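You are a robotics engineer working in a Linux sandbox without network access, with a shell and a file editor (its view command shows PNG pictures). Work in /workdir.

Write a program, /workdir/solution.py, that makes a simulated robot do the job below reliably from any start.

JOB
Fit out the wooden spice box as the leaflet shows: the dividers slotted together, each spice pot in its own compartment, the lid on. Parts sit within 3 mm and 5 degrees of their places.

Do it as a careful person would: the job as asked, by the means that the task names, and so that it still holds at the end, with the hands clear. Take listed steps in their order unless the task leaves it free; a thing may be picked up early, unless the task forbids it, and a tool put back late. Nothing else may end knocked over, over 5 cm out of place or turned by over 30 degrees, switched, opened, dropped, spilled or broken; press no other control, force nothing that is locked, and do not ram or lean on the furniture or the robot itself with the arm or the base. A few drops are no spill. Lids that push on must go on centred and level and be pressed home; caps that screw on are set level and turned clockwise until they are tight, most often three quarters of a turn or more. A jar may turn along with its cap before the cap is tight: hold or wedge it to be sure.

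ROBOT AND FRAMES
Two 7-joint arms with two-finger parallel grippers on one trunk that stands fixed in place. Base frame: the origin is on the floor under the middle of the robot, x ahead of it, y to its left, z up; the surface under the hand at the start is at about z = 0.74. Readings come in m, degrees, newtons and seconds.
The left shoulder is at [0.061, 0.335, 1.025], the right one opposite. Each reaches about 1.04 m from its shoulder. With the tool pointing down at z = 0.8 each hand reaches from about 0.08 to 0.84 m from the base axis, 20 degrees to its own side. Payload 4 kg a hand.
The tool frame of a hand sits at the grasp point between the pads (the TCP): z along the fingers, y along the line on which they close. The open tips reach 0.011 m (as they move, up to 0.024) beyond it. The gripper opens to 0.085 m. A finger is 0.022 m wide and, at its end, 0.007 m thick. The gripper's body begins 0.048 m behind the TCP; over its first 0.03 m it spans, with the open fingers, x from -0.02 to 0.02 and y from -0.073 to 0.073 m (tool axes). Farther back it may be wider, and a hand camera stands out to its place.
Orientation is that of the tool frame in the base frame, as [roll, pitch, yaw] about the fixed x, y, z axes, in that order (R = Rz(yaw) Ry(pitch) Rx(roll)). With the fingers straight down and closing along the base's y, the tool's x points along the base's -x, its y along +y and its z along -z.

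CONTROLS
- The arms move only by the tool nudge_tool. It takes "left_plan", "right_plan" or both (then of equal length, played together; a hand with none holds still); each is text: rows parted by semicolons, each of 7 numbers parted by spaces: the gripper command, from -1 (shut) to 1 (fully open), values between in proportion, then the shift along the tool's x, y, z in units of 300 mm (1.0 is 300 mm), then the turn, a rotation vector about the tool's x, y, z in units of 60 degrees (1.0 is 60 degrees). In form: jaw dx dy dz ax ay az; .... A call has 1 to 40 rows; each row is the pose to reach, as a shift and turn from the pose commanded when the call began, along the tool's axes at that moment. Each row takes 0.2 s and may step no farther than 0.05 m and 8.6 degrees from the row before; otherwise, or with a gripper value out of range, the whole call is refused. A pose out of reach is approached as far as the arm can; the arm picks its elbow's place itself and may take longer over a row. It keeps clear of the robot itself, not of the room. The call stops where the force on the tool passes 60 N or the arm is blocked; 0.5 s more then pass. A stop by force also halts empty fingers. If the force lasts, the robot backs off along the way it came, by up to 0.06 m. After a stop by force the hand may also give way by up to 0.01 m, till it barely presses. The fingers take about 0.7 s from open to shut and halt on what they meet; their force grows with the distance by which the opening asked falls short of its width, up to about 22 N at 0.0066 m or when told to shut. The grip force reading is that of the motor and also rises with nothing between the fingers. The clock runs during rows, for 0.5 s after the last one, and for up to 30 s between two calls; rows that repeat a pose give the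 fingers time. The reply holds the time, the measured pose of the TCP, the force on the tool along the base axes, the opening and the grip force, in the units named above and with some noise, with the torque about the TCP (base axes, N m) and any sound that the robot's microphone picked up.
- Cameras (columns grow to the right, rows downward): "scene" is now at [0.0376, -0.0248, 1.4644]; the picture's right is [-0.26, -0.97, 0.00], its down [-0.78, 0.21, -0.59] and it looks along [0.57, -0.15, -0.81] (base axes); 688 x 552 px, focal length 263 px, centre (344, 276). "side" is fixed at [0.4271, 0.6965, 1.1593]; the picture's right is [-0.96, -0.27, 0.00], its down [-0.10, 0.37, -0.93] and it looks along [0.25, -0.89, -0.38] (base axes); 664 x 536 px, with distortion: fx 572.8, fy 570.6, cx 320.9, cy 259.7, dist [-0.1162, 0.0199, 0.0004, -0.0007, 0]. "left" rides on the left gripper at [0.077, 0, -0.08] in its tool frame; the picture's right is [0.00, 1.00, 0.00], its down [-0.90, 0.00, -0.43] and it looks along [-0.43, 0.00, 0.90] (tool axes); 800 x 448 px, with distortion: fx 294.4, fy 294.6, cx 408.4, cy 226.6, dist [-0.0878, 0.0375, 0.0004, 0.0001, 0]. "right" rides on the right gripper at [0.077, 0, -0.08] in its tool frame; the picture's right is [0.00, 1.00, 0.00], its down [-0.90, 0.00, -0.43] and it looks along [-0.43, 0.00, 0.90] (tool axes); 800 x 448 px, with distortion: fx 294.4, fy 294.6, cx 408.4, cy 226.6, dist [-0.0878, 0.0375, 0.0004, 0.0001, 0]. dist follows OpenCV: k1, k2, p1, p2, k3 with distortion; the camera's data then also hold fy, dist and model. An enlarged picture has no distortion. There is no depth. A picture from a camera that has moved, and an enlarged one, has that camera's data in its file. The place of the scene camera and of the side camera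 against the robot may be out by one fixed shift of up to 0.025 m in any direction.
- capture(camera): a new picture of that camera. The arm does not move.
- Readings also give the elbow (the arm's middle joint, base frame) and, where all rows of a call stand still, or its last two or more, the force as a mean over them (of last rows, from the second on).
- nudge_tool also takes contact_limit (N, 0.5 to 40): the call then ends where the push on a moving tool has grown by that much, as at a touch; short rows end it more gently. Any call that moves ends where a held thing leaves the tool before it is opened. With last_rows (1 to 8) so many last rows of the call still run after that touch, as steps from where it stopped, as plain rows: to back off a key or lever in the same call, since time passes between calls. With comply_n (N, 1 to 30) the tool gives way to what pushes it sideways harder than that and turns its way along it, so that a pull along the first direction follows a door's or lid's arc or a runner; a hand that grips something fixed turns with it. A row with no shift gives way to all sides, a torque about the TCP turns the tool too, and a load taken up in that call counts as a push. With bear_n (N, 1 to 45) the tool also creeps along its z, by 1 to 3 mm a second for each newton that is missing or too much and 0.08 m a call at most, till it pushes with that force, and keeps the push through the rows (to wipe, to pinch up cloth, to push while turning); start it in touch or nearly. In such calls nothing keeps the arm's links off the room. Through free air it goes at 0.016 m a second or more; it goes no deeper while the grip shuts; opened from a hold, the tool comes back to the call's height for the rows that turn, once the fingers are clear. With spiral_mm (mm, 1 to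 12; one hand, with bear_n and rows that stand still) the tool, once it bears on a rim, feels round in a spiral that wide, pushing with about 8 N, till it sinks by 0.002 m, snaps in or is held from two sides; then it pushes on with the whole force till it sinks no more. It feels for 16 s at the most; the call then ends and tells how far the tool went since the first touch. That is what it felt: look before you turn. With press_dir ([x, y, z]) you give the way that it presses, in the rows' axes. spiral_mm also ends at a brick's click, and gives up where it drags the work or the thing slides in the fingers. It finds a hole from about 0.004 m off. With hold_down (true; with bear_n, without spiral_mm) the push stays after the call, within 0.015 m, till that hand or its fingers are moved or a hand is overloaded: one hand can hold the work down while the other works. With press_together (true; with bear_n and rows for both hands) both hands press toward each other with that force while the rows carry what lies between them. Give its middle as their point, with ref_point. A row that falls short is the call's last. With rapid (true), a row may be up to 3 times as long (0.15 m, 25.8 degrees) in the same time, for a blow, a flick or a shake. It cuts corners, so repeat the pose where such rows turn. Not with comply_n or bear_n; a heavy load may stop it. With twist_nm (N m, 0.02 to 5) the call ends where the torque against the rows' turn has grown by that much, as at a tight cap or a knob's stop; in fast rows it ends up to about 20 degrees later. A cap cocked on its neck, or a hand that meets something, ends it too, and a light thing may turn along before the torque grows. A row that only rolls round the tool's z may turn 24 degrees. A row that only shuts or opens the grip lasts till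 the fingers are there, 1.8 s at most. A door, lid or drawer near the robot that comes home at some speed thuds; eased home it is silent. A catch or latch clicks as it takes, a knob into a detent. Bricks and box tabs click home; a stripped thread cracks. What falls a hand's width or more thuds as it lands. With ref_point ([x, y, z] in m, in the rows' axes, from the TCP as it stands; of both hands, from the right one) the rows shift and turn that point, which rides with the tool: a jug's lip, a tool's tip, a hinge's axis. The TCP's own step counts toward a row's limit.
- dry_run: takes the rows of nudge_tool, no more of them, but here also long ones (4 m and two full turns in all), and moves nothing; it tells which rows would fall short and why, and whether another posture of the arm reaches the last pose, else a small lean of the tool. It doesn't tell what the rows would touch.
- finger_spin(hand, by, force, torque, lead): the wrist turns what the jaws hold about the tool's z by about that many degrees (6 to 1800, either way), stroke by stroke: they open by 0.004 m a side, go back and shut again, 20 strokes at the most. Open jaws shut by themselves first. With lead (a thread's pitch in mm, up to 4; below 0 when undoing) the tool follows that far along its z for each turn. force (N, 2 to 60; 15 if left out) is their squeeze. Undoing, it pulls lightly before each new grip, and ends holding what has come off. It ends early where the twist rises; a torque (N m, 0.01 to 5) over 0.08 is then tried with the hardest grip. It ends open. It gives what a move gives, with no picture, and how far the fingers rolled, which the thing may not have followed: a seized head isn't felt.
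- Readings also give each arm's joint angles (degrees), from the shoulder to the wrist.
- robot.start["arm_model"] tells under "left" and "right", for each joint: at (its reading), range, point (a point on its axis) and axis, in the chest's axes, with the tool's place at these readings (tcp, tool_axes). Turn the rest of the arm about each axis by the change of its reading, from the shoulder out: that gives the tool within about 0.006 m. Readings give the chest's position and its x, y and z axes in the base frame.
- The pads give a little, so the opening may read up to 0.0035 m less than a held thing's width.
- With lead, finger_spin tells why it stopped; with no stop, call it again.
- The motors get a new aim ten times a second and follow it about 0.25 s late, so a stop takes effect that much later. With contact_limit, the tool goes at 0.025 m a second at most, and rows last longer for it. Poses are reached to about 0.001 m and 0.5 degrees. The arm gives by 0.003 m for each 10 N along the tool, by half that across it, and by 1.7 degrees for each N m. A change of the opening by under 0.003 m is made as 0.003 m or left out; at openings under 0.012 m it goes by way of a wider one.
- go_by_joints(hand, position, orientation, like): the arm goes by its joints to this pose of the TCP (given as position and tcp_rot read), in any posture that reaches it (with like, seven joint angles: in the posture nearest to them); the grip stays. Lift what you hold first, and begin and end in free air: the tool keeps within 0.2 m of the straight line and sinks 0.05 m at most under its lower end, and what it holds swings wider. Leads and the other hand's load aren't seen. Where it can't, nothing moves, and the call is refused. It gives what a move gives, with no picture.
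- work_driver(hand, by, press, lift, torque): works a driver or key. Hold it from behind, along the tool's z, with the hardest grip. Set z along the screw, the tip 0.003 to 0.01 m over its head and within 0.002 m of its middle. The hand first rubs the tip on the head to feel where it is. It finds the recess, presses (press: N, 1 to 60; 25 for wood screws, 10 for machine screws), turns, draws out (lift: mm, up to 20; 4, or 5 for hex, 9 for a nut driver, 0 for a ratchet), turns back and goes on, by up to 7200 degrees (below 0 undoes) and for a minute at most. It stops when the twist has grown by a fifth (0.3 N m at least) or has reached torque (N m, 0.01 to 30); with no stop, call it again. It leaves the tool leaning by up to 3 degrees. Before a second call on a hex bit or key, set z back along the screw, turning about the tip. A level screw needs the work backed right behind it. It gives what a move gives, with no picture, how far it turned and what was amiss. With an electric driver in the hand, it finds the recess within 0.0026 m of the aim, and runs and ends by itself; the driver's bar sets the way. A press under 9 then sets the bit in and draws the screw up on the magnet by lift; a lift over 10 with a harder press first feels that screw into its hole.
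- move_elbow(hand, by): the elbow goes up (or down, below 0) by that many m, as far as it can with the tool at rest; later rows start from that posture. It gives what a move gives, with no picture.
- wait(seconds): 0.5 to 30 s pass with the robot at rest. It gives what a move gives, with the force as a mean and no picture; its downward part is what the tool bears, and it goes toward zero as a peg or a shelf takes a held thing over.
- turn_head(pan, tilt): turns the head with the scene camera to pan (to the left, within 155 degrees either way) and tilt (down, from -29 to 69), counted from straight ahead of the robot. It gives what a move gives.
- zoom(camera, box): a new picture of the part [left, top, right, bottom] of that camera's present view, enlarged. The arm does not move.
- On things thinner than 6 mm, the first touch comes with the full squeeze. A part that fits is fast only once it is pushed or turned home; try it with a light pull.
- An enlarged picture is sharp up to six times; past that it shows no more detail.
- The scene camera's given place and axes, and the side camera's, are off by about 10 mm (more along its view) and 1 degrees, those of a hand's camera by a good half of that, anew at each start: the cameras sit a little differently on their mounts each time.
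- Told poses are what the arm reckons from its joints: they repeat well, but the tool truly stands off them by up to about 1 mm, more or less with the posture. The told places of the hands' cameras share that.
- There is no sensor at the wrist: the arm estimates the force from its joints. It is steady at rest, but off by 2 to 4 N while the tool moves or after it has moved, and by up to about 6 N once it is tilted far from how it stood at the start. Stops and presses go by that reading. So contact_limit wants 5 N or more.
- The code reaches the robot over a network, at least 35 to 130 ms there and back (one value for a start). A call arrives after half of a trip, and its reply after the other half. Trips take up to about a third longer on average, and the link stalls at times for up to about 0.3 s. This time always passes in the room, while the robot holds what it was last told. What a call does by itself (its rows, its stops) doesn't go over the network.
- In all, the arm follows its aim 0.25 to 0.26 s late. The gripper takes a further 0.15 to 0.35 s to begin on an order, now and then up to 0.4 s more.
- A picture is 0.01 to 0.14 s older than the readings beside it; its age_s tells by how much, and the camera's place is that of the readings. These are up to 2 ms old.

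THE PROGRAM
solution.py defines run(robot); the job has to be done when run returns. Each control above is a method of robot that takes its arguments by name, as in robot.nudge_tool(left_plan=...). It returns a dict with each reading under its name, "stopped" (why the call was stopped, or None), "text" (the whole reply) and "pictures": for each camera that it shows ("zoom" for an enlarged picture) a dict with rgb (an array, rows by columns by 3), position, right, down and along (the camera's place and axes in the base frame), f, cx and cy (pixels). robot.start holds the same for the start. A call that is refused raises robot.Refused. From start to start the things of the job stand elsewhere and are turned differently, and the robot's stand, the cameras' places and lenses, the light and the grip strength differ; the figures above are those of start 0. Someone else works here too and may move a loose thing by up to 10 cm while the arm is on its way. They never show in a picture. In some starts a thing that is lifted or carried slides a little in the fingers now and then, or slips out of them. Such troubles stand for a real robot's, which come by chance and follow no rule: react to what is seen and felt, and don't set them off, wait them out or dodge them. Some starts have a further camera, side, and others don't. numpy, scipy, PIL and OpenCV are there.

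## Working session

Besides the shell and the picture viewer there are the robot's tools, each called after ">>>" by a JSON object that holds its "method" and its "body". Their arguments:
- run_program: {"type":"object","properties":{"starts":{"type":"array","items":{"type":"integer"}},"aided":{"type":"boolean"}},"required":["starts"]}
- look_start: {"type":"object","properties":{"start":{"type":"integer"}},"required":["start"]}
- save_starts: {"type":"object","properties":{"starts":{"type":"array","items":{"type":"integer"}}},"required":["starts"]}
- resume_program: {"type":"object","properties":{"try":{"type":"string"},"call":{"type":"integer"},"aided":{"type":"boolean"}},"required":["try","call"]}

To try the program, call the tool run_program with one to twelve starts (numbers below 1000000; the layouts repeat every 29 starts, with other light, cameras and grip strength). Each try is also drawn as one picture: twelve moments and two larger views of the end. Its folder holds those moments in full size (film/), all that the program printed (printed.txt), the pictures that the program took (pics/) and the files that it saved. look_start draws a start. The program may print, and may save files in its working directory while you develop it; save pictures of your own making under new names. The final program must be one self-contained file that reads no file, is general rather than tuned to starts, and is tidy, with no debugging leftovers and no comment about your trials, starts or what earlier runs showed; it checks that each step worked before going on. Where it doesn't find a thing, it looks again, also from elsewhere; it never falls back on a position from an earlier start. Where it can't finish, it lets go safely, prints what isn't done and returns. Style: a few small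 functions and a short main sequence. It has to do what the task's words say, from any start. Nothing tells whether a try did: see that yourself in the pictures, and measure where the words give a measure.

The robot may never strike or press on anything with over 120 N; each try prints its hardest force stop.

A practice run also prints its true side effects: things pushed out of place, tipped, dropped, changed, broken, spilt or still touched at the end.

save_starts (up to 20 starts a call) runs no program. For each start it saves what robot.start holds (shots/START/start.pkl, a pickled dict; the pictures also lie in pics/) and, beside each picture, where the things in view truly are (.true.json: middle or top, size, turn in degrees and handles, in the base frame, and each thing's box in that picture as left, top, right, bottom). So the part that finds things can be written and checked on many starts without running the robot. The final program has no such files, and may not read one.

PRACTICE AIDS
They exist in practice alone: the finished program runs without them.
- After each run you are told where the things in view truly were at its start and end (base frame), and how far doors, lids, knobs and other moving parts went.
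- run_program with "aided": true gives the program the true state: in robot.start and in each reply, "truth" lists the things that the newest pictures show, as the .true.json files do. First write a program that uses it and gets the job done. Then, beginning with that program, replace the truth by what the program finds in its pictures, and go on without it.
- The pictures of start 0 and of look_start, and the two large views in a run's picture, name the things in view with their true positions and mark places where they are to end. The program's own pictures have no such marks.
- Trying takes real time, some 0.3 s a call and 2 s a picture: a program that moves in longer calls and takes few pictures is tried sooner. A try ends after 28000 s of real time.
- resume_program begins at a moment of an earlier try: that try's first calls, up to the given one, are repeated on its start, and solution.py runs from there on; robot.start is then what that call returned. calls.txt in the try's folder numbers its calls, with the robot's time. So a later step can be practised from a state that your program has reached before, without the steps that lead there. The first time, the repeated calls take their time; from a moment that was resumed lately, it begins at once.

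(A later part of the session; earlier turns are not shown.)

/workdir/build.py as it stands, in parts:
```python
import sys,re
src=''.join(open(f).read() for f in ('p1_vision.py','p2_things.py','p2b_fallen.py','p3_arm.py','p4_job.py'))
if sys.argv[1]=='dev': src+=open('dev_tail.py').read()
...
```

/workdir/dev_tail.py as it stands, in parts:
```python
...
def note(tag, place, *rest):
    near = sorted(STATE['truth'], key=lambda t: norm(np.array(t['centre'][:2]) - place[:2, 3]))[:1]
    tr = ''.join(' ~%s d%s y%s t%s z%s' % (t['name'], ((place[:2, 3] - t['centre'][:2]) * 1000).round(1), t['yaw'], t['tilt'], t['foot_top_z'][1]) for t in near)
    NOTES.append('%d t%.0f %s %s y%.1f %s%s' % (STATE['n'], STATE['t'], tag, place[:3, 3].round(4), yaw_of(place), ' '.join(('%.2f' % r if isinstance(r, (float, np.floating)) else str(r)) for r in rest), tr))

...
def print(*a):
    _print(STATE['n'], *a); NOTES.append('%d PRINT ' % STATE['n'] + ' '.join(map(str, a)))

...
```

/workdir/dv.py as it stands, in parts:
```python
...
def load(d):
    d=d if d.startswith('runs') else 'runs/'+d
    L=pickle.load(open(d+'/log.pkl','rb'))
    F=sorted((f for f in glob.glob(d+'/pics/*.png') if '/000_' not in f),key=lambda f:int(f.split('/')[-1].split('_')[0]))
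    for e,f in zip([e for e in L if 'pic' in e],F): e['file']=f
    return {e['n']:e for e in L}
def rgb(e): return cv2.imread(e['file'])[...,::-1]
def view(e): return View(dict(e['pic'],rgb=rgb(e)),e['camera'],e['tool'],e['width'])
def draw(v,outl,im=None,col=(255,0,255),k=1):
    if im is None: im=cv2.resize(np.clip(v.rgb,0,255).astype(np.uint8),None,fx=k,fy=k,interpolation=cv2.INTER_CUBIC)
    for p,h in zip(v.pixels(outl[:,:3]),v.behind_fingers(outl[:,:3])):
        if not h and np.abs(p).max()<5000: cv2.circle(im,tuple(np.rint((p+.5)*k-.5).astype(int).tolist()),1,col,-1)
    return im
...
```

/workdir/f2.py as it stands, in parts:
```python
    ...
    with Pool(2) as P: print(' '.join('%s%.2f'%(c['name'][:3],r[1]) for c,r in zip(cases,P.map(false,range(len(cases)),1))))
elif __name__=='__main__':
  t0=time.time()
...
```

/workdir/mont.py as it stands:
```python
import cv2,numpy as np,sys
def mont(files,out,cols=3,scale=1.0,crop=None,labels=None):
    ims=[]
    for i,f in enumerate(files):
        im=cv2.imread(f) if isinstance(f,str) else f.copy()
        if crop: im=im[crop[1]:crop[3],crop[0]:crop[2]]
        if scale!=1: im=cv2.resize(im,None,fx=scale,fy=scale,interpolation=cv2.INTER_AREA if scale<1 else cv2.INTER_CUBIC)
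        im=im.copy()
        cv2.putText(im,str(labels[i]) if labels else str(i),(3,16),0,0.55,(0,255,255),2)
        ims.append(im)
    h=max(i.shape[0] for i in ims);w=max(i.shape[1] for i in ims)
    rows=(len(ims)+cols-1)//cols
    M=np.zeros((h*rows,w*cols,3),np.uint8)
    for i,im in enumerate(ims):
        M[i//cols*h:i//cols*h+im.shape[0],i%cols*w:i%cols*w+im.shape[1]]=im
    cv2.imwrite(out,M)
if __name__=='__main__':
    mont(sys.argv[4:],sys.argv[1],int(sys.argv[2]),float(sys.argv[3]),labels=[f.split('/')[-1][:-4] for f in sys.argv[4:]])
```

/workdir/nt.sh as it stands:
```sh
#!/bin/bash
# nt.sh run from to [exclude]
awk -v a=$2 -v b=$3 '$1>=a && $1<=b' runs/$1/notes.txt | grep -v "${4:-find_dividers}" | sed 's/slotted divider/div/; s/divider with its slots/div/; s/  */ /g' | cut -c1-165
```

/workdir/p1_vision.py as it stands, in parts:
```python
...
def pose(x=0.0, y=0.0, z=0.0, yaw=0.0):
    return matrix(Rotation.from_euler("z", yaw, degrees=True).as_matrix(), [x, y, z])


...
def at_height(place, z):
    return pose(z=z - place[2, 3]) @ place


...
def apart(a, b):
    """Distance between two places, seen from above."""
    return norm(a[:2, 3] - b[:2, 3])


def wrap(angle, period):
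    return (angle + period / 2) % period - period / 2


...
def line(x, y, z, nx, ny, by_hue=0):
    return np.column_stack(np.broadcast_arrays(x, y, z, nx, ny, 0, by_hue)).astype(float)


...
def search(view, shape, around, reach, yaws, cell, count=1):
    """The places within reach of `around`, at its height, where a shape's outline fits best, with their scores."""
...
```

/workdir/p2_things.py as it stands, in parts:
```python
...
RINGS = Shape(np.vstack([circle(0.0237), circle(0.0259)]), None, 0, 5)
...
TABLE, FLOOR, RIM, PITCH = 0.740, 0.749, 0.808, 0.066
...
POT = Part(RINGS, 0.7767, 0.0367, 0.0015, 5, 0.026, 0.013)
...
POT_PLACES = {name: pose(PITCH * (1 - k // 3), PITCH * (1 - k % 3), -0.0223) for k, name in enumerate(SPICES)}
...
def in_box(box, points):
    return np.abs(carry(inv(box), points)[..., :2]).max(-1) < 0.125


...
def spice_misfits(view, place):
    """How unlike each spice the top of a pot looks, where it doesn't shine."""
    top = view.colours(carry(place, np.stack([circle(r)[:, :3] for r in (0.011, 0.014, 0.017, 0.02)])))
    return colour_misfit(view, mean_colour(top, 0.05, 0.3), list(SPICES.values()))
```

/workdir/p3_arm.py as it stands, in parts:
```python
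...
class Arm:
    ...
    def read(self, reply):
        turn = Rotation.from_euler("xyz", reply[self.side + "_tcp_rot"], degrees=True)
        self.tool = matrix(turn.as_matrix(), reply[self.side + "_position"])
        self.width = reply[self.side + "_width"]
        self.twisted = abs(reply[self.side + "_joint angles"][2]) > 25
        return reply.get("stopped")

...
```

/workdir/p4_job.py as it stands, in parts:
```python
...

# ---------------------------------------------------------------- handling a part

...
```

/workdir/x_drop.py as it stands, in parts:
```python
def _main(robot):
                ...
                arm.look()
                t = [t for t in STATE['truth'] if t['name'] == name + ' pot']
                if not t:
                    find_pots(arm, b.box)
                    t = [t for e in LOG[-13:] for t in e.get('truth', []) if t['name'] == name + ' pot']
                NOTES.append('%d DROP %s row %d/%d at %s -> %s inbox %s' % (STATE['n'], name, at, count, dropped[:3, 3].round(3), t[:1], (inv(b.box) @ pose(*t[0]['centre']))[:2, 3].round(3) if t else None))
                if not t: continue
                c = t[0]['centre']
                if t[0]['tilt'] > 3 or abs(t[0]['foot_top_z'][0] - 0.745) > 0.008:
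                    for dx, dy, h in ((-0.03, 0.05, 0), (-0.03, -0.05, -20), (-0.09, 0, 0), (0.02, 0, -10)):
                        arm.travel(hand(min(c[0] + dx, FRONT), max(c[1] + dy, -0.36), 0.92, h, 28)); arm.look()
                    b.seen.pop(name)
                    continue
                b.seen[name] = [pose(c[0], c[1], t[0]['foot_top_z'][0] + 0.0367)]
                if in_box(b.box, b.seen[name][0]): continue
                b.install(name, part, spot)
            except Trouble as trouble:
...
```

```bash
cd /workdir && ./nt.sh 018_start7 316 540 "check_hold\| m pick\|entry\|seat" | head -120
```

```text
316 INJECT row 2/11 at [ 0.585 -0.112 0.886]
316 t443 trouble injected drop [ 0.5847 -0.112 0.8865] y-1.0 ~div d[ -9.3 -99. ] y1.0 t180 z0.787
318 PRINT cardamom: injected drop
320 t448 m inspect RINGS NONE [ 0.5899 -0.3472 0.7767] y0.0 0.03 0.07 ~mustard pot d[-104.1 -58.2] y147.0 t0 z0.791
320 PRINT cardamom: it is not where it should be
332 t462 pot chilli [0.6592 0.0222 0.7851] y0.0 -0.12 ~chilli pot d[0.2 0.2] y123.0 t0 z0.8
332 t462 pot coriander [ 0.6612 -0.0438 0.7851] y0.0 -0.16 ~coriander pot d[0.2 0.2] y147.0 t0 z0.8
332 t462 pot turmeric [0.6602 0.0882 0.7851] y0.0 -0.04 ~turmeric pot d[1.2 1.2] y76.0 t0 z0.8
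332 t462 pot cardamom [ 0.6954 -0.2896 0.7767] y0.0 0.58 ~mustard pot d[ 1.4 -0.6] y147.0 t0 z0.791
332 t462 pot mustard [0.5862 0.0162 0.7851] y0.0 0.79 ~spice box d[-6.8 -3.8] y-89.0 t0 z0.808
332 t462 pot cumin [ 0.6094 -0.2265 0.7767] y0.0 0.10 ~cumin pot d[ 0.4 -0.5] y159.0 t0 z0.791
332 t462 pot mace [ 0.4154 -0.0376 0.7767] y0.0 0.38 ~mace pot d[0.4 0.4] y51.0 t0 z0.791
332 t462 pot rock salt [ 0.3767 -0.2365 0.7767] y0.0 0.20 ~rock salt pot d[ 0.7 -0.5] y-98.0 t0 z0.791
332 t462 pot salt [ 0.3627 -0.3196 0.7767] y0.0 0.17 ~salt pot d[-0.3 0.4] y-68.0 t0 z0.791
334 t464 m inspect RINGS [ 0.6938 -0.2884 0.7767] y0.0 0.92 0.65 [-1.52 1.2 0. ] ~mustard pot d[-0.2 0.6] y147.0 t0 z0.791
344 t479 m measure_box BOX [0.5933 0.0204 0.8081] y1.1 0.54 0.95 [1.09 0.14 0.75] ~spice box d[0.3 0.4] y-89.0 t0 z0.808
351 t491 m inspect RINGS [0.5919 0.0867 0.7858] y21.1 0.95 0.97 [-0.1 0.37 0. ] ~mustard pot d[-1.1 -0.3] y169.0 t0 z0.8
351 t491 DONE cardamom [0.5919 0.0867 0.7858] y21.1 [-0.1 0.4 0. ] ~mustard pot d[-1.1 -0.3] y169.0 t0 z0.8
353 t494 m inspect RINGS [ 0.3628 -0.3201 0.7767] y0.0 0.74 0.57 [ 0.11 -0.53 0. ] ~salt pot d[-0.2 -0.1] y-68.0 t0 z0.791
363 t509 m measure_box BOX [0.5932 0.02 0.808 ] y1.2 0.61 1.00 [-0.14 -0.37 -0.17] ~spice box d[0.2 0. ] y-89.0 t0 z0.808
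370 t521 m inspect RINGS [0.5933 0.0214 0.7857] y61.2 0.89 0.60 [0.13 1.33 0. ] ~salt pot d[-0.7 0.4] y-6.0 t0 z0.8
370 t521 DONE salt [0.5933 0.0214 0.7857] y61.2 [0.1 1.3 0. ] ~salt pot d[-0.7 0.4] y-6.0 t0 z0.8
372 t523 m inspect RINGS [0.5934 0.0214 0.7851] y0.0 0.85 0.50 [7.19 5.1 0. ] ~salt pot d[-0.6 0.4] y-6.0 t0 z0.8
384 t538 m measure_box BOX [0.5932 0.02 0.8079] y1.2 0.58 0.98 [ 0. -0.01 -0.05] ~spice box d[0.2 0. ] y-89.0 t0 z0.808
390 t549 m inspect RINGS [ 0.5954 -0.0458 0.7856] y-3.8 0.85 0.55 [0.84 0.13 0. ] ~salt pot d[-0.6 0.2] y-9.0 t0 z0.8
390 t549 DONE mustard [ 0.5954 -0.0458 0.7856] y-3.8 [0.8 0.1 0. ] ~salt pot d[-0.6 0.2] y-9.0 t0 z0.8
392 t551 m inspect RINGS [ 0.6091 -0.226 0.7767] y0.0 0.93 0.74 [-0.36 0.5 0. ] ~cumin pot d[ 0.1 -0. ] y159.0 t0 z0.791
402 t565 m measure_box BOX [0.5932 0.0203 0.8082] y1.1 0.71 0.93 [0.02 0.26 0.28] ~spice box d[0.2 0.3] y-89.0 t0 z0.808
409 t577 m inspect RINGS [0.5264 0.085 0.7859] y16.1 0.95 0.97 [ 0.47 -0.01 0. ] ~cumin pot d[-0.6 -0. ] y176.0 t0 z0.8
409 t577 DONE cumin [0.5264 0.085 0.7859] y16.1 [ 0.5 -0. 0. ] ~cumin pot d[-0.6 -0. ] y176.0 t0 z0.8
411 t580 m inspect RINGS [ 0.376 -0.2362 0.7767] y0.0 0.86 0.74 [-0.74 0.33 0. ] ~rock salt pot d[ 0. -0.2] y-98.0 t0 z0.791
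423 t597 m measure_box BOX [0.5936 0.0203 0.8081] y1.2 0.77 0.98 [ 0.36 0.01 -0.07] ~spice box d[0.6 0.3] y-89.0 t0 z0.808
430 t608 m inspect RINGS [0.5283 0.0191 0.7858] y51.2 0.94 0.74 [0.74 0.22 0. ] ~rock salt pot d[0.3 0.1] y-47.0 t0 z0.8
430 t608 DONE rock salt [0.5283 0.0191 0.7858] y51.2 [0.7 0.2 0. ] ~rock salt pot d[0.3 0.1] y-47.0 t0 z0.8
432 t610 m inspect RINGS [ 0.4145 -0.0378 0.7767] y0.0 0.93 0.92 [-0.91 -0.25 0. ] ~mace pot d[-0.5 0.2] y51.0 t0 z0.791
443 t624 m measure_box BOX [0.5931 0.0203 0.8079] y1.2 0.62 0.96 [-0.5 0.02 -0.23] ~spice box d[0.1 0.3] y-89.0 t0 z0.808
451 t638 m inspect RINGS [ 0.5289 -0.0466 0.7856] y-3.8 0.95 0.96 [0.5 0.47 0. ] ~mace pot d[-0.1 -0.6] y47.0 t0 z0.8
451 t638 DONE mace [ 0.5289 -0.0466 0.7856] y-3.8 [0.5 0.5 0. ] ~mace pot d[-0.1 -0.6] y47.0 t0 z0.8
463 t650 pot mace [ 0.5291 -0.0457 0.7856] y0.0 -0.05 ~mace pot d[0.1 0.3] y47.0 t0 z0.8
463 t650 pot coriander [ 0.6611 -0.0437 0.7856] y0.0 -0.16 ~coriander pot d[0.1 0.3] y147.0 t0 z0.8
463 t650 pot chilli [0.6581 0.0223 0.7856] y0.0 -0.12 ~chilli pot d[-0.9 0.3] y123.0 t0 z0.8
463 t650 pot rock salt [0.5291 0.0193 0.7856] y0.0 -0.17 ~rock salt pot d[1.1 0.3] y-47.0 t0 z0.8
463 t650 pot turmeric [0.6601 0.0873 0.7856] y0.0 -0.05 ~turmeric pot d[1.1 0.3] y76.0 t0 z0.8
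463 t650 pot salt [ 0.5961 -0.0457 0.7856] y0.0 0.08 ~salt pot d[0.1 0.3] y-9.0 t0 z0.8
463 t650 pot cardamom [0.5931 0.0873 0.7856] y0.0 0.35 ~mustard pot d[0.1 0.3] y169.0 t0 z0.8
463 t650 pot cumin [0.5271 0.0853 0.7856] y0.0 -0.14 ~cumin pot d[0.1 0.3] y176.0 t0 z0.8
463 t650 pot mustard [0.5851 0.0173 0.7856] y0.0 0.80 ~spice box d[-7.9 -2.7] y-89.0 t0 z0.808
465 t654 m inspect RINGS [0.6586 0.0877 0.7856] y0.0 0.92 0.82 [-1.44 0.37 0. ] ~turmeric pot d[-0.4 0.7] y76.0 t0 z0.8
465 t654 DONE turmeric [0.6586 0.0877 0.7856] y0.0 [1. 0. 0.] ~turmeric pot d[-0.4 0.7] y76.0 t0 z0.8
467 t656 m inspect RINGS [ 0.5956 -0.0458 0.7856] y0.0 0.84 0.53 [-0.49 -0.13 0. ] ~salt pot d[-0.4 0.2] y-9.0 t0 z0.8
481 t673 m measure_box BOX [0.5929 0.0204 0.808 ] y1.2 0.61 1.00 [-0.16 0.07 0.1 ] ~spice box d[-0.1 0.4] y-89.0 t0 z0.808
489 t687 m inspect RINGS [0.5937 0.0201 0.7857] y1.2 0.84 0.56 [ 0.82 -0.27 0. ] ~salt pot d[-0.3 0.1] y-7.0 t0 z0.8
489 t687 DONE salt [0.5937 0.0201 0.7857] y1.2 [ 0.8 -0.3 0. ] ~salt pot d[-0.3 0.1] y-7.0 t0 z0.8
491 t688 m inspect RINGS [0.5938 0.0202 0.7856] y0.0 0.82 0.50 [8.69 2.86 0. ] ~salt pot d[-0.2 0.2] y-7.0 t0 z0.8
500 t699 m measure_box BOX [0.5931 0.0201 0.8078] y1.2 0.58 0.99 [ 0.21 -0.31 -0.18] ~spice box d[0.1 0.1] y-89.0 t0 z0.808
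506 t710 m inspect RINGS [ 0.5951 -0.0457 0.7855] y-3.8 0.84 0.54 [0.63 0.25 0. ] ~salt pot d[-0.9 0.3] y-10.0 t0 z0.8
506 t710 DONE mustard [ 0.5951 -0.0457 0.7855] y-3.8 [0.6 0.3 0. ] ~salt pot d[-0.9 0.3] y-10.0 t0 z0.8
508 t712 m inspect RINGS [0.5282 0.0192 0.7856] y0.0 0.93 0.66 [-0.9 -0.1 0. ] ~rock salt pot d[0.2 0.2] y-47.0 t0 z0.8
508 t712 DONE rock salt [0.5282 0.0192 0.7856] y0.0 [1. 0.5 0.1] ~rock salt pot d[0.2 0.2] y-47.0 t0 z0.8
513 t719 cand [0.8076 0.3118 0.7547] y7.0 0.52 ~glazed lid d[ 4.6 -2.2] y6.0 t0 z0.776
515 t722 m measure_box BOX [0.5927 0.0195 0.8078] y1.1 0.65 1.00 [-0.42 -0.53 -0.03] ~spice box d[-0.3 -0.5] y-89.0 t0 z0.808
518 t727 m inspect LID_RIM [0.803 0.3128 0.7544] y5.9 0.75 1.00 [-4.55 0.98 -0.27] ~glazed lid d[ 0. -1.2] y6.0 t0 z0.776
526 t737 hold [0.8021 0.3127 0.7544] y5.7 [-0.7 -0.31 -0.12 -0.68 -4.87 -3.76] ~glazed lid d[-0.9 -0.3] y6.0 t0 z0.776
531 t747 hold [0.5931 0.0205 0.8384] y-0.4 [ 0.14 0.26 0.03 -2.7 -3.49 -31.32] ~spice box d[0.1 0.5] y-89.0 t0 z0.808
539 t759 m inspect LID_RIM [0.5933 0.0188 0.8165] y1.0 0.75 1.00 [ 0.59 -0.76 -0.01] ~glazed lid d[-0.7 -0.2] y1.0 t0 z0.838
539 t759 DONE lid [0.5933 0.0188 0.8165] y1.0 [ 0.6 -0.8 -0. ] ~glazed lid d[-0.7 -0.2] y1.0 t0 z0.838
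539 PRINT The spice box is fitted out.
```

View /workdir/runs/018_start7/film.png

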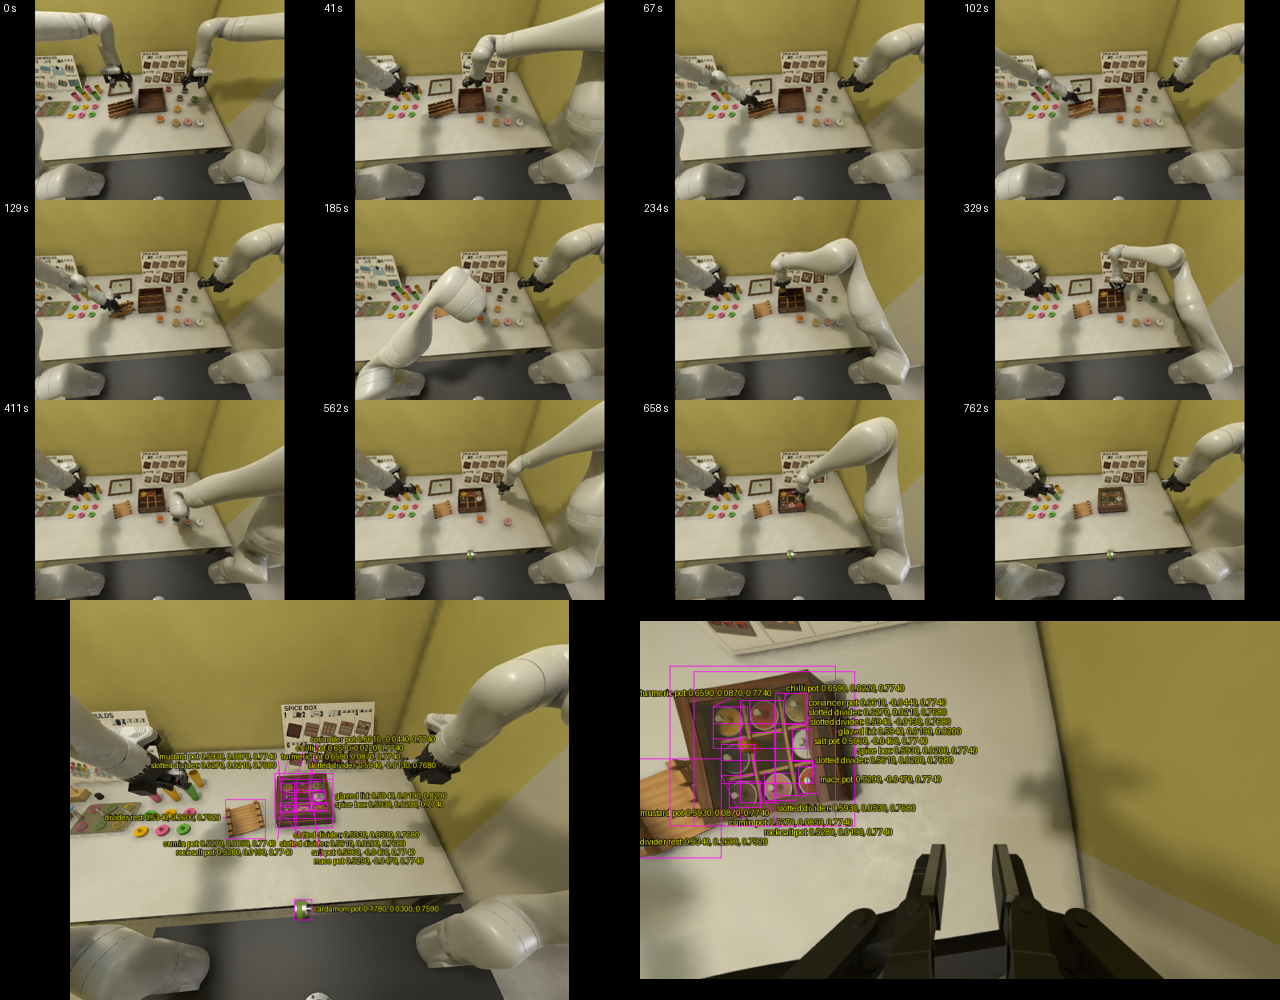

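```bash
cd /workdir && for s in 0 1 3 4 5 6 7 8 9 10 11; do echo "== $s"; grep -E "INJECT|fallen|set down|PRINT .*(fingers can|upright)" runs/018_start$s/notes.txt | sed 's/  */ /g' | cut -c1-200 | head -14; done
```

```text
== 0
394 INJECT row 5/7 at [ 0.696 -0.074 0.887]
432 t570 fallen salt [ 0.7027 -0.1429 0.783 ] y0.0 0.46 54.32 [ 0.703 -0.139 0.779 0.146 -0.796 0.588] 0.27 ~salt pot d[-1.3 3.1] y-30.0 t53 z0.828
438 t586 grip fallen [ 0.7078 -0.1644 0.8315] y-77.3 54.32 0.00 [ 0.0003 -0.0003 0.018 ] ~salt pot d[ 3.8 -18.4] y-30.0 t53 z0.828
452 t612 grip fallen [ 0.7038 -0.1368 0.8074] y-77.5 54.32 0.05 [0.0023 0.0005 0.013 ] ~salt pot d[-0.2 9.2] y-30.0 t53 z0.828
457 t626 set down [ 0.598 -0.3818 0.7736] y0.4 ~mace pot d[ 15. 100.2] y131.0 t0 z0.791
522 INJECT row 1/3 at [ 0.699 -0.14 0.886]
562 t776 fallen mustard [ 0.6811 -0.2096 0.7664] y0.0 0.35 87.37 [ 0.681 -0.202 0.767 0.048 -0.999 0.001] 0.30 ~mustard pot d[-0.9 1.4] y2.0 t90 z0.803
570 t794 grip fallen [ 0.6821 -0.2336 0.7842] y-87.8 87.37 0.01 [0.0001 0.0001 0.0002] ~mustard pot d[ 0.1 -22.6] y2.0 t90 z0.803
575 t808 set down [ 0.6235 -0.384 0.8026] y-0.9 ~mace pot d[40.5 98. ] y131.0 t0 z0.791
== 1
183 INJECT row 2/9 at [ 0.73 -0.013 0.887]
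221 t280 fallen turmeric [ 0.6934 -0.1103 0.7651] y0.0 0.29 89.90 [ 0.698 -0.115 0.765 -0.482 0.876 -0.026] 0.30 ~turmeric pot d[0.4 1.7] y27.0 t90 z0.804
229 t300 grip fallen [ 0.6818 -0.0865 0.7953] y117.4 89.90 0.00 [-0.0008 0.0025 0.0136] ~turmeric pot d[-11.2 25.5] y27.0 t90 z0.804
238 t321 grip fallen [ 0.6971 -0.1165 0.7816] y116.6 89.90 0.05 [0.0005 0. 0.001 ] ~turmeric pot d[ 4.1 -4.5] y27.0 t90 z0.804
243 t335 set down [ 0.727 -0.2696 0.7777] y-0.2 ~coriander pot d[ 73. -66.6] y-10.0 t0 z0.791
271 INJECT row 4/10 at [0.723 0.03 0.886]
295 t412 fallen turmeric [ 0.7075 -0.1199 0.7602] y0.0 0.36 144.38 [ 0.708 -0.114 0.769 0.068 -0.58 -0.811] 0.28 ~turmeric pot d[0.5 2.1] y71.0 t144 z0.804
300 t428 grip fallen [ 0.707 -0.1158 0.7819] y-86.3 144.38 0.05 [-0.0003 -0. 0.0005] ~turmeric pot d[0. 6.2] y71.0 t144 z0.804
305 t442 set down [ 0.7279 -0.2703 0.7728] y0.0 ~coriander pot d[ 73.9 -67.3] y-10.0 t0 z0.791
343 t498 fallen turmeric [ 0.7454 -0.2588 0.7662] y0.0 0.30 86.72 [ 0.738 -0.258 0.768 0.999 -0.004 0.033] 0.36 ~turmeric pot d[1.4 2.2] y-90.0 t90 z0.794
350 t513 grip fallen [ 0.7689 -0.2582 0.7848] y1.8 86.72 0.01 [-0.0006 -0.0002 0.0007] ~turmeric pot d[24.9 2.8] y-90.0 t90 z0.794
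355 t524 set down [ 0.7435 -0.2701 0.8037] y-0.3 ~turmeric pot d[-0.5 -9.1] y-90.0 t90 z0.794
== 3
219 INJECT row 0/7 at [ 0.71 -0.095 0.886]
358 INJECT row 1/3 at [ 0.635 -0.047 0.887]
396 t531 fallen mustard [ 0.6362 -0.0418 0.7848] y0.0 0.46 53.22 [ 0.637 -0.049 0.779 -0.059 0.821 0.568] 0.40 ~mustard pot d[0.2 0.2] y-175.0 t55 z0.82
402 t546 grip fallen [ 0.6341 -0.0194 0.8159] y96.8 53.22 0.01 [0.0004 0.001 0.0003] ~slotted divider d[-5.9 -7.4] y0.0 t180 z0.787
407 t559 set down [ 0.6096 -0.3807 0.8032] y0.1 ~cumin pot d[ 179.6 -144.7] y-101.0 t0 z0.791
== 4
188 INJECT row 2/9 at [ 0.596 -0.052 0.886]
218 INJECT row 1/6 at [0.595 0.026 0.886]
242 t308 fallen turmeric [ 0.5959 -0.0724 0.7757] y0.0 0.25 84.85 [ 0.594 -0.063 0.777 0.161 -0.986 -0.04 ] 0.23 ~turmeric pot d[ 1.9 -1.4] y-172.0 t90 z0.806
248 t323 grip fallen [ 0.5992 -0.0968 0.8321] y-83.2 84.85 0.00 [ 0.0003 -0.0002 0.0378] ~turmeric pot d[ 5.2 -25.8] y-172.0 t90 z0.806
256 t343 grip fallen [ 0.5957 -0.0647 0.8251] y-83.1 84.85 0.00 [0.0007 0.0008 0.0346] ~turmeric pot d[1.7 6.3] y-172.0 t90 z0.806
259 PRINT turmeric: the fingers can't get at it
295 t402 fallen turmeric [ 0.6018 -0.0688 0.7748] y0.0 0.28 91.18 [ 0.601 -0.061 0.777 0.126 -0.991 -0.05 ] 0.23 ~turmeric pot d[0.8 1.2] y-173.0 t90 z0.806
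301 t417 grip fallen [ 0.6045 -0.0919 0.832 ] y-82.3 91.18 0.00 [-0.0004 0.0004 0.0412] ~turmeric pot d[ 3.5 -21.9] y-173.0 t90 z0.806
310 t438 grip fallen [ 0.601 -0.0598 0.8251] y-82.8 91.18 0.00 [0.0001 0.0021 0.0347] ~turmeric pot d[ 0. 10.2] y-173.0 t90 z0.806
313 PRINT turmeric: the fingers can't get at it
349 t498 fallen turmeric [ 0.6065 -0.0694 0.7761] y0.0 0.28 89.61 [ 0.606 -0.061 0.776 0.169 -0.985 -0.018] 0.21 ~turmeric pot d[0.5 0.6] y-172.0 t90 z0.806
355 t513 grip fallen [ 0.6108 -0.0931 0.8322] y-81.6 89.61 0.00 [ 0.0009 -0. 0.0394] ~turmeric pot d[ 4.8 -23.1] y-172.0 t90 z0.806
364 t533 grip fallen [ 0.6093 -0.0602 0.8255] y-82.0 89.61 0.00 [0.0038 0.0023 0.0339] ~turmeric pot d[3.3 9.8] y-172.0 t90 z0.806
367 PRINT turmeric: the fingers can't get at it
== 5
304 INJECT row 3/7 at [ 0.7 -0.059 0.886]
342 t431 fallen coriander [ 0.5755 -0.0581 0.7819] y0.0 0.44 52.74 [ 0.576 -0.065 0.781 -0.097 0.816 0.57 ] 0.40 ~coriander pot d[ 0.5 -0.1] y-76.0 t53 z0.821
351 t454 grip fallen [ 0.5733 -0.0362 0.8134] y94.8 52.74 0.01 [-0.0003 0.0005 0.0005] ~coriander pot d[-1.7 21.8] y-76.0 t53 z0.821
356 t466 set down [ 0.6082 -0.3935 0.8005] y0.0 ~salt pot d[ 84.2 -92.5] y-83.0 t0 z0.791
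463 INJECT row 5/8 at [0.566 0.07 0.886]
501 t675 fallen cumin [0.574 0.0002 0.7813] y0.0 0.42 69.87 [ 0.574 0.007 0.781 -0.027 -0.946 0.324] 0.37 ~cumin pot d[0. 0.2] y-22.0 t69 z0.825
507 t692 grip fallen [ 0.5724 -0.0226 0.811 ] y-91.9 69.87 0.01 [-0.0007 0.0013 0.0048] ~cumin pot d[ -1.6 -22.6] y-22.0 t69 z0.825
512 t707 set down [ 0.6122 -0.3948 0.8053] y0.1 ~mace pot d[ -78.8 -109.8] y72.0 t0 z0.791
== 6
186 INJECT row 2/11 at [ 0.549 -0.127 0.888]
226 t300 fallen turmeric [ 0.4789 -0.1992 0.767 ] y0.0 0.31 88.07 [ 0.486 -0.2 0.767 -0.993 0.116 0.021] 0.30 ~turmeric pot d[-1.1 -1.2] y-96.0 t90 z0.803
231 t317 grip fallen [ 0.4557 -0.1958 0.7843] y172.6 88.07 0.01 [ 0.0006 0.0004 -0. ] ~turmeric pot d[-24.3 2.2] y-96.0 t90 z0.803
236 t332 set down [ 0.6736 -0.391 0.8031] y0.2 ~cardamom pot d[98.6 31. ] y-13.0 t0 z0.791
362 INJECT row 0/4 at [ 0.586 -0.096 0.887]
400 t566 fallen mustard [ 0.5757 -0.2111 0.7666] y0.0 0.36 84.79 [ 0.574 -0.203 0.767 0.219 -0.975 0.037] 0.37 ~mustard pot d[-0.3 -1.1] y-168.0 t90 z0.803
405 t581 grip fallen [ 0.5801 -0.2347 0.7863] y-77.9 84.79 0.01 [-0.0007 0.0002 0.001 ] ~mustard pot d[ 4.1 -24.7] y-168.0 t90 z0.803
410 t594 set down [ 0.6228 -0.4313 0.8056] y-0.2 ~mustard pot d[ 46.8 -221.3] y-168.0 t90 z0.803
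== 7
203 INJECT row 2/5 at [0.654 0.021 0.888]
241 t317 fallen chilli [ 0.6566 -0.0417 0.7812] y0.0 0.43 70.58 [ 0.664 -0.043 0.78 -0.925 0.188 0.331] 0.37 ~chilli pot d[0.6 0.3] y-91.0 t69 z0.824
246 t334 grip fallen [ 0.6328 -0.037 0.8115] y168.6 70.58 0.01 [-0. -0.0001 0.0057] ~chilli pot d[-23.2 5. ] y-91.0 t69 z0.824
251 t348 set down [ 0.6916 -0.1795 0.8062] y-0.1 ~cumin pot d[84.6 44.5] y159.0 t0 z0.791
316 INJECT row 2/11 at [ 0.585 -0.112 0.886]
== 8
259 INJECT row 0/9 at [ 0.74 -0.17 0.886]
297 t392 fallen chilli [0.6046 0.0804 0.7615] y0.0 0.12 130.70 [ 0.591 0.084 0.793 0.894 0.246 -0.374] 0.14 ~slotted divider d[-52.4 24.4] y-2.0 t180 z0.787
305 t411 fallen chilli [0.7377 0.0105 0.7908] y0.0 0.12 135.96 [ 0.739 0.019 0.787 0.854 0.243 -0.46 ] 0.13 ~slotted divider d[ 48.7 -10.5] y-92.0 t0 z0.787
313 t430 fallen chilli [0.6687 0.085 0.7547] y0.0 0.12 127.02 [ 0.656 0.086 0.789 0.944 0.16 -0.289] 0.14 ~slotted divider d[11.7 29. ] y-2.0 t180 z0.787
313 PRINT chilli: it is not to be seen, upright or not
333 t464 fallen chilli [0.7075 0.0128 0.7567] y0.0 0.12 134.18 [ 0.742 0.02 0.782 0.892 0.296 -0.341] 0.14 ~slotted divider d[18.5 -8.2] y-92.0 t0 z0.787
341 t483 fallen chilli [ 0.7246 -0.0471 0.7512] y0.0 0.12 129.66 [ 0.726 -0.044 0.781 0.683 -0.179 -0.708] 0.13 ~slotted divider d[ 35.6 -68.1] y-92.0 t0 z0.787
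349 t502 fallen chilli [0.5997 0.0874 0.7632] y0.0 0.12 127.76 [ 0.592 0.09 0.788 0.913 0.206 -0.351] 0.13 ~slotted divider d[-57.3 31.4] y-2.0 t180 z0.787
349 PRINT chilli: it is not to be seen, upright or not
369 t537 fallen chilli [0.6607 0.0171 0.7789] y0.0 0.12 130.33 [ 0.659 0.024 0.783 -0.928 -0.182 0.325] 0.15 ~spice box d[ 4.7 -4.9] y-92.0 t0 z0.808
377 t555 fallen chilli [ 0.7268 -0.0478 0.7606] y0.0 0.12 125.90 [ 0.726 -0.037 0.785 -0.904 -0.202 0.378] 0.14 ~slotted divider d[ 37.8 -68.8] y-92.0 t0 z0.787
385 t574 fallen chilli [0.7266 0.0181 0.7697] y0.0 0.12 47.97 [ 0.709 0.037 0.771 0.323 -0.64 0.697] 0.13 ~slotted divider d[37.6 -2.9] y-92.0 t0 z0.787
385 PRINT chilli: it is not to be seen, upright or not
405 t608 fallen chilli [0.6029 0.0834 0.7647] y0.0 0.12 138.07 [ 0.59 0.084 0.793 -0.887 -0.269 0.376] 0.14 ~slotted divider d[-54.1 27.4] y-2.0 t180 z0.787
== 9
465 INJECT row 1/4 at [0.532 0.085 0.887]
496 INJECT row 0/3 at [0.532 0.085 0.887]
520 t740 fallen cumin [0.6972 0.0638 0.775 ] y0.0 0.17 89.42 [ 0.689 0.033 0.764 0.788 0.603 -0.12 ] 0.24 ~turmeric pot d[ 26.2 -13.2] y7.0 t0 z0.8
528 t760 fallen cumin [0.6976 0.0711 0.7792] y0.0 0.16 91.28 [ 0.695 0.099 0.763 -0.834 -0.41 0.369] 0.22 ~turmeric pot d[26.6 -5.9] y7.0 t0 z0.8
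536 t782 fallen cumin [0.4666 0.0824 0.7642] y0.0 0.36 89.23 [ 0.473 0.083 0.767 -0.997 0.079 0.014] 0.28 ~cumin pot d[-0.4 0.4] y-95.0 t90 z0.8
544 t803 grip fallen [0.4425 0.0843 0.7814] y175.3 89.23 0.01 [-0.0002 0. 0.0004] ~cumin pot d[-24.5 2.3] y-95.0 t90 z0.8
== 10
361 INJECT row 9/12 at [0.669 0.051 0.886]
399 t546 fallen turmeric [ 0.6154 -0.0174 0.7748] y0.0 0.28 89.63 [ 0.616 -0.01 0.778 0.051 -0.999 -0.003] 0.29 ~turmeric pot d[0.4 0.6] y4.0 t90 z0.811
407 t565 grip fallen [ 0.6177 -0.0409 0.811 ] y-85.7 89.63 0.00 [0.0006 0.0004 0.0195] ~slotted divider d[ 1.7 11.1] y4.0 t180 z0.787
415 t590 grip fallen [ 0.6135 -0.0112 0.7907] y-85.7 89.63 0.07 [-0.0014 -0.0008 0.0004] ~turmeric pot d[-1.5 6.8] y4.0 t90 z0.811
418 PRINT turmeric: the fingers can't get at it
450 t646 fallen turmeric [ 0.6159 -0.0173 0.776 ] y0.0 0.29 90.32 [ 0.617 -0.01 0.777 0.056 -0.998 -0.022] 0.27 ~turmeric pot d[-0.1 0.7] y4.0 t90 z0.811
458 t670 grip fallen [ 0.6177 -0.0409 0.8112] y-85.6 90.32 0.00 [0. 0.0001 0.0188] ~slotted divider d[ 1.7 11.1] y4.0 t180 z0.787
466 t694 grip fallen [ 0.6135 -0.0108 0.7919] y-85.9 90.32 0.07 [-0.0019 -0.0005 0.0003] ~turmeric pot d[-2.5 7.2] y4.0 t90 z0.811
469 PRINT turmeric: the fingers can't get at it
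503 t755 fallen turmeric [ 0.6166 -0.0171 0.7749] y0.0 0.28 90.65 [ 0.618 -0.01 0.777 0.062 -0.998 -0.016] 0.29 ~turmeric pot d[0.6 0.9] y4.0 t90 z0.812
510 t774 grip fallen [ 0.6188 -0.0405 0.811 ] y-84.9 90.65 0.00 [0.0001 0.0002 0.0198] ~slotted divider d[ 2.8 11.5] y4.0 t180 z0.787
521 t798 grip fallen [ 0.618 -0.0079 0.8089] y-85.0 90.65 0.04 [0.002 0.0022 0.0184] ~turmeric pot d[ 2. 10.1] y4.0 t90 z0.812
555 t849 fallen turmeric [ 0.6161 -0.0193 0.7769] y0.0 0.28 89.33 [ 0.617 -0.011 0.778 0.068 -0.996 -0.058] 0.28 ~turmeric pot d[0.1 0.7] y4.0 t90 z0.812
561 t866 grip fallen [ 0.6189 -0.0428 0.8109] y-85.6 89.33 0.00 [0.001 0.0003 0.0172] ~slotted divider d[2.9 9.2] y4.0 t180 z0.787
== 11
326 INJECT row 8/11 at [0.76 0.032 0.886]
364 t466 fallen turmeric [ 0.7651 -0.0383 0.7754] y0.0 0.30 87.72 [ 0.749 -0.036 0.789 0.975 -0.065 -0.214] 0.17 ~turmeric pot d[ 1.1 -0.3] y-95.0 t90 z0.812
371 t480 grip fallen [ 0.7841 -0.0413 0.8316] y-5.7 98.09 0.00 [-0.0005 0.0003 0.0392] ~turmeric pot d[20.1 -3.3] y-95.0 t90 z0.812
379 t501 grip fallen [ 0.7546 -0.0363 0.7918] y-5.7 98.09 0.07 [-0.0006 0.0026 0.0015] ~turmeric pot d[-9.4 1.7] y-95.0 t90 z0.812
382 PRINT turmeric: the fingers can't get at it
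416 t560 fallen turmeric [ 0.7659 -0.0326 0.7762] y0.0 0.31 86.53 [ 0.754 -0.03 0.778 0.984 -0.008 -0.18 ] 0.24 ~turmeric pot d[ 0.9 -0.6] y-95.0 t90 z0.809
423 t574 grip fallen [ 0.7845 -0.0358 0.8318] y-5.9 97.34 0.00 [-0.0009 0.0001 0.0381] ~turmeric pot d[19.5 -3.8] y-95.0 t90 z0.809
431 t594 grip fallen [ 0.7567 -0.0361 0.7993] y-5.9 97.34 0.07 [ 0.0008 -0.0028 0.0083] ~turmeric pot d[-8.3 -4.1] y-95.0 t90 z0.809
434 PRINT turmeric: the fingers can't get at it
468 t646 fallen turmeric [ 0.7658 -0.0319 0.7749] y0.0 0.31 87.36 [ 0.754 -0.03 0.778 0.976 0.01 -0.22 ] 0.20 ~turmeric pot d[ 0.8 -0.9] y-95.0 t90 z0.81
475 t661 grip fallen [ 0.7852 -0.0347 0.8318] y-5.4 98.22 0.00 [0. 0.0004 0.0398] ~turmeric pot d[20.2 -3.7] y-95.0 t90 z0.81
484 t682 grip fallen [ 0.7561 -0.0354 0.7904] y-5.5 98.22 0.07 [ 0.0003 -0.0027 0.0006] ~turmeric pot d[-8.9 -4.4] y-95.0 t90 z0.81
487 PRINT turmeric: the fingers can't get at it
521 t741 fallen turmeric [ 0.7657 -0.0319 0.7753] y0.0 0.31 87.96 [ 0.751 -0.03 0.783 0.969 -0.07 -0.239] 0.18 ~turmeric pot d[ 0.7 -0.9] y-95.0 t90 z0.81
```

```bash
cd /workdir && cat > t_ph.py <<'E'
exec(open('dv.py').read())
src=open('p4_job.py').read(); exec(src[:src.index('# ---------------------------------------------------------------- handling')].replace('note(','(lambda *a:0)('))
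from multiprocessing import Pool
def surveys(L):
    out=[];cur=[]
    for n,e in L.items():
        if 'pic' in e and ('/survey/' in e['tag'] or '/find_pots/' in e['tag']):
            cur.append(n)
            if len(cur)==6: out.append(cur);cur=[]
    return out
def boxof(L,n):
    b=None
    for k in range(n,0,-1):
        for t in L[k].get('truth',[]):
            if t['name']=='spice box': return pose(t['centre'][0],t['centre'][1],RIM,wrap(t['yaw'],90))
def job(d):
    cv2.setNumThreads(1)
    L=load(d);R=[]
    for ns in surveys(L)[:6]:
        views=[view(L[n]) for n in ns]; box=boxof(L,ns[-1])
        T={t['name']:t for n in ns for t in L[n]['truth'] if t['name'].endswith(' pot')}
        pots=[]
        for v in views:
            inside = search(v, RINGS, box @ POT_PLACES["salt"], 0.08, [0], 0.001, 9)
            outside = search(v, RINGS, at_height(v.camera, POT.rest), 0.3, [0], 0.001, 18)
            for place, score in inside + [f for f in outside if not in_box(box, f[0][:3, 3])]:
                if score > 0.35:
                    pot = next((pot for pot in pots if apart(pot[0][1], place) < 0.012), [])
                    if not pot: pots.append(pot)
                    pot.append((score, place, spice_misfits(v, place)))
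        seen=set()
        for pot in pots:
            sc,pl,mf=zip(*pot); p=pl[np.argmax(sc)]
            t=min(T.values(),key=lambda t:norm(np.array(t['centre'][:2])-p[:2,3]))
            dist=norm(np.array(t['centre'][:2])-p[:2,3])
            kind='real' if dist<0.006 and t['tilt']<5 and t['foot_top_z'][0]<0.752 else 'fallen' if dist<0.04 and (t['tilt']>=5 or t['foot_top_z'][0]>=0.752) else 'ghost'
            if kind=='real': seen.add(t['name'])
            R.append(dict(d=d,ns=ns,kind=kind,name=t['name'][:-4],sc=np.array(sc),mf=np.array(mf),p=p,inbox=bool(in_box(box,p[:3,3]))))
        for k,t in T.items():
            if k not in seen and t['tilt']<5 and t['foot_top_z'][0]<0.752: R.append(dict(d=d,ns=ns,kind='missed',name=k,p=t['centre']))
    return R
if __name__=='__main__':
    ds=sorted(glob.glob('runs/018_*')+glob.glob('runs/017_*')+glob.glob('runs/014_*'))
    R=sum(Pool(12).map(job,ds),[]); pickle.dump(R,open('ph.pkl','wb'))
E
nproc; time python3 t_ph.py && python3 - <<'E'
import pickle,numpy as np
np.set_printoptions(suppress=True,linewidth=200,precision=2)
R=pickle.load(open('/workdir/ph.pkl','rb'))
N=['turmeric','chilli','coriander','cardamom','salt','mustard','cumin','rock salt','mace']
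for k in('real','fallen','ghost'):
  for ib in (0,1):
    r=[x for x in R if x['kind']==k and x['inbox']==ib]
    if r: print(k,ib,len(r),'score',np.percentile([x['sc'].max() for x in r],[0,1,5,50,95,99,100]),'n',np.percentile([(x['sc']>.4).sum() for x in r],[0,1,5,50,95,100]),'misfit',np.percentile([np.median(x['mf'],0)[N.index(x['name'])] if k=='real' else np.median(x['mf'],0).min() for x in r],[0,1,5,50,95,99,100]))
print([(x['d'],x['ns'][0],x['name'],x['p']) for x in R if x['kind']=='missed'])
E
```

```text
2
real 0 782 score [0.55 0.68 0.77 0.9  0.96 0.97 0.98] n [1. 1. 2. 3. 5. 6.] misfit [0.02 0.03 0.03 0.07 0.16 0.23 0.28]
real 1 253 score [0.74 0.87 0.89 0.96 0.98 0.99 0.99] n [2. 2. 3. 5. 5. 6.] misfit [0.02 0.02 0.03 0.09 0.16 0.18 0.28]
fallen 0 83 score [0.35 0.35 0.36 0.42 0.6  0.75 0.83] n [0. 0. 0. 1. 2. 5.] misfit [0.02 0.02 0.03 0.12 0.27 0.34 0.37]
fallen 1 89 score [0.35 0.35 0.37 0.46 0.68 0.73 0.77] n [0. 0. 0. 1. 4. 4.] misfit [0.03 0.03 0.04 0.18 0.4  0.48 0.49]
ghost 0 1352 score [0.35 0.35 0.35 0.39 0.45 0.48 0.52] n [0. 0. 0. 0. 1. 2.] misfit [0.01 0.02 0.06 0.14 0.24 0.3  0.39]
ghost 1 1993 score [0.35 0.35 0.36 0.44 0.57 0.61 0.67] n [0. 0. 0. 1. 2. 3.] misfit [0.04 0.07 0.11 0.21 0.4  0.4  0.41]
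[]
real	1m7.642s
user	2m0.424s
sys	0m10.476s
```

```bash
cd /workdir && cat runs/01[3-8]_*/printed.txt | grep -E "left the tool|slipped out|slid in|go home|catches|met some|grip missed" | sed -E 's/^[0-9]+ //; s/(turmeric|chilli|coriander|cardamom|rock salt|salt|mustard|cumin|mace)/pot/; s/; the commanded.*//; s/stopped in row [0-9]+//' | sort | uniq -c | sort -rn; ls runs | cut -d_ -f1 | uniq -c | tr '\n' ' '; python3 - <<'E'
import pickle,numpy as np,collections
np.set_printoptions(suppress=True,linewidth=200,precision=2)
R=pickle.load(open('/workdir/ph.pkl','rb'))
N=['turmeric','chilli','coriander','cardamom','salt','mustard','cumin','rock salt','mace']
r=[x for x in R if x['kind']=='real']
M=np.full((9,9),9.)
mg=[]
for x in r:
    m=np.median(x['mf'][x['sc']>.4],0); k=N.index(x['name'])
    M[k]=np.minimum(M[k],m-m[k]); o=np.delete(m,k); mg.append(o.min()-m[k])
print(N);print(M);print(np.percentile(mg,[0,0.5,1,5,50]))
print(sorted([(round(x['sc'].max(),2),int((x['sc']>.4).sum()),x['d'][5:],x['name'],x['p'][:2,3].round(2).tolist()) for x in r])[:14])
E
```

```text
     60 pot: it does not go home
     28 divider with its slots down: it slid in the fingers
     27 divider with its slots up: it slid in the fingers
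     18 pot: the right arm stopped:  (right hand): the held thing left the tool
      4 pot the right arm stopped:  (right hand): the held thing left the tool
      2 pot the grip missed
      2 divider with its slots up: it does not go home
      1 lid: the left arm stopped:  (left hand): the held thing left the tool
      1   up 9 0.0 the right arm stopped:  (right hand): the held thing left the tool
      1   up 11 0.0 the right arm stopped:  (right hand): the held thing left the tool
      1 002       1 004       1 005       1 006       8 007       2 008       2 009       1 010       4 011      12 012       1 013      12 014       4 015       1 016       8 017      12 018 ['turmeric', 'chilli', 'coriander', 'cardamom', 'salt', 'mustard', 'cumin', 'rock salt', 'mace']
[[0.   0.66 0.25 0.37 0.62 0.65 0.43 0.6  0.23]
 [0.75 0.   0.41 0.7  0.65 0.39 0.23 0.34 0.26]
 [0.58 0.58 0.   0.31 0.24 0.27 0.08 0.28 0.44]
 [0.57 0.63 0.14 0.   0.37 0.01 0.06 0.47 0.53]
 [0.81 0.7  0.13 0.41 0.   0.3  0.23 0.21 0.66]
 [0.82 0.63 0.35 0.33 0.5  0.   0.12 0.49 0.64]
 [0.72 0.46 0.1  0.37 0.26 0.05 0.   0.19 0.47]
 [0.85 0.35 0.21 0.61 0.2  0.26 0.14 0.   0.49]
 [0.32 0.19 0.17 0.36 0.57 0.31 0.09 0.4  0.  ]]
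[0.01 0.1  0.11 0.15 0.31]
[(np.float32(0.55), 2, '018_start6', 'salt', [0.38, -0.13]), (np.float32(0.58), 2, '014_start0', 'cardamom', [0.72, -0.41]), (np.float32(0.59), 2, '018_start6', 'salt', [0.38, -0.12]), (np.float32(0.6), 2, '014_start6', 'salt', [0.38, -0.12]), (np.float32(0.6), 2, '018_start6', 'salt', [0.38, -0.13]), (np.float32(0.63), 2, '014_start20', 'turmeric', [0.67, -0.31]), (np.float32(0.65), 2, '014_start28', 'coriander', [0.38, -0.09]), (np.float32(0.66), 2, '018_start6', 'salt', [0.38, -0.12]), (np.float32(0.69), 1, '014_start8', 'turmeric', [0.4, -0.1]), (np.float32(0.69), 1, '014_start8', 'turmeric', [0.4, -0.1]), (np.float32(0.7), 1, '014_start8', 'turmeric', [0.4, -0.1]), (np.float32(0.7), 1, '014_start8', 'turmeric', [0.4, -0.1]), (np.float32(0.7), 1, '014_start8', 'turmeric', [0.4, -0.1]), (np.float32(0.71), 1, '014_start26', 'salt', [0.41, -0.12])]
```

```bash
cd /workdir && cat > t_leaf.py <<'E'
exec(open('dv.py').read())
ims=[]
for s in range(12):
    L=load('018_start%d'%s)
    ns=[n for n,e in L.items() if 'pic' in e and '/survey/' in e['tag']][:6]
    box=[t for n in L for t in L[n].get('truth',[]) if t['name']=='spice box'][0]['centre']
    im=np.ascontiguousarray(rgb(L[ns[5]]));v=view(L[ns[5]])
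    for pts,c in ((line(0.80,np.linspace(-.6,.3,200),0.74,1,0),(255,0,0)),(line(np.linspace(.7,1.05,100),box[1]-0.2,0.74,1,0),(0,0,255))): draw(v,pts,im,c)
    ims.append(im[...,::-1])
mont(ims,'v/a.png',3,0.6)
E
python3 t_leaf.py
```

```text
(no output)
```

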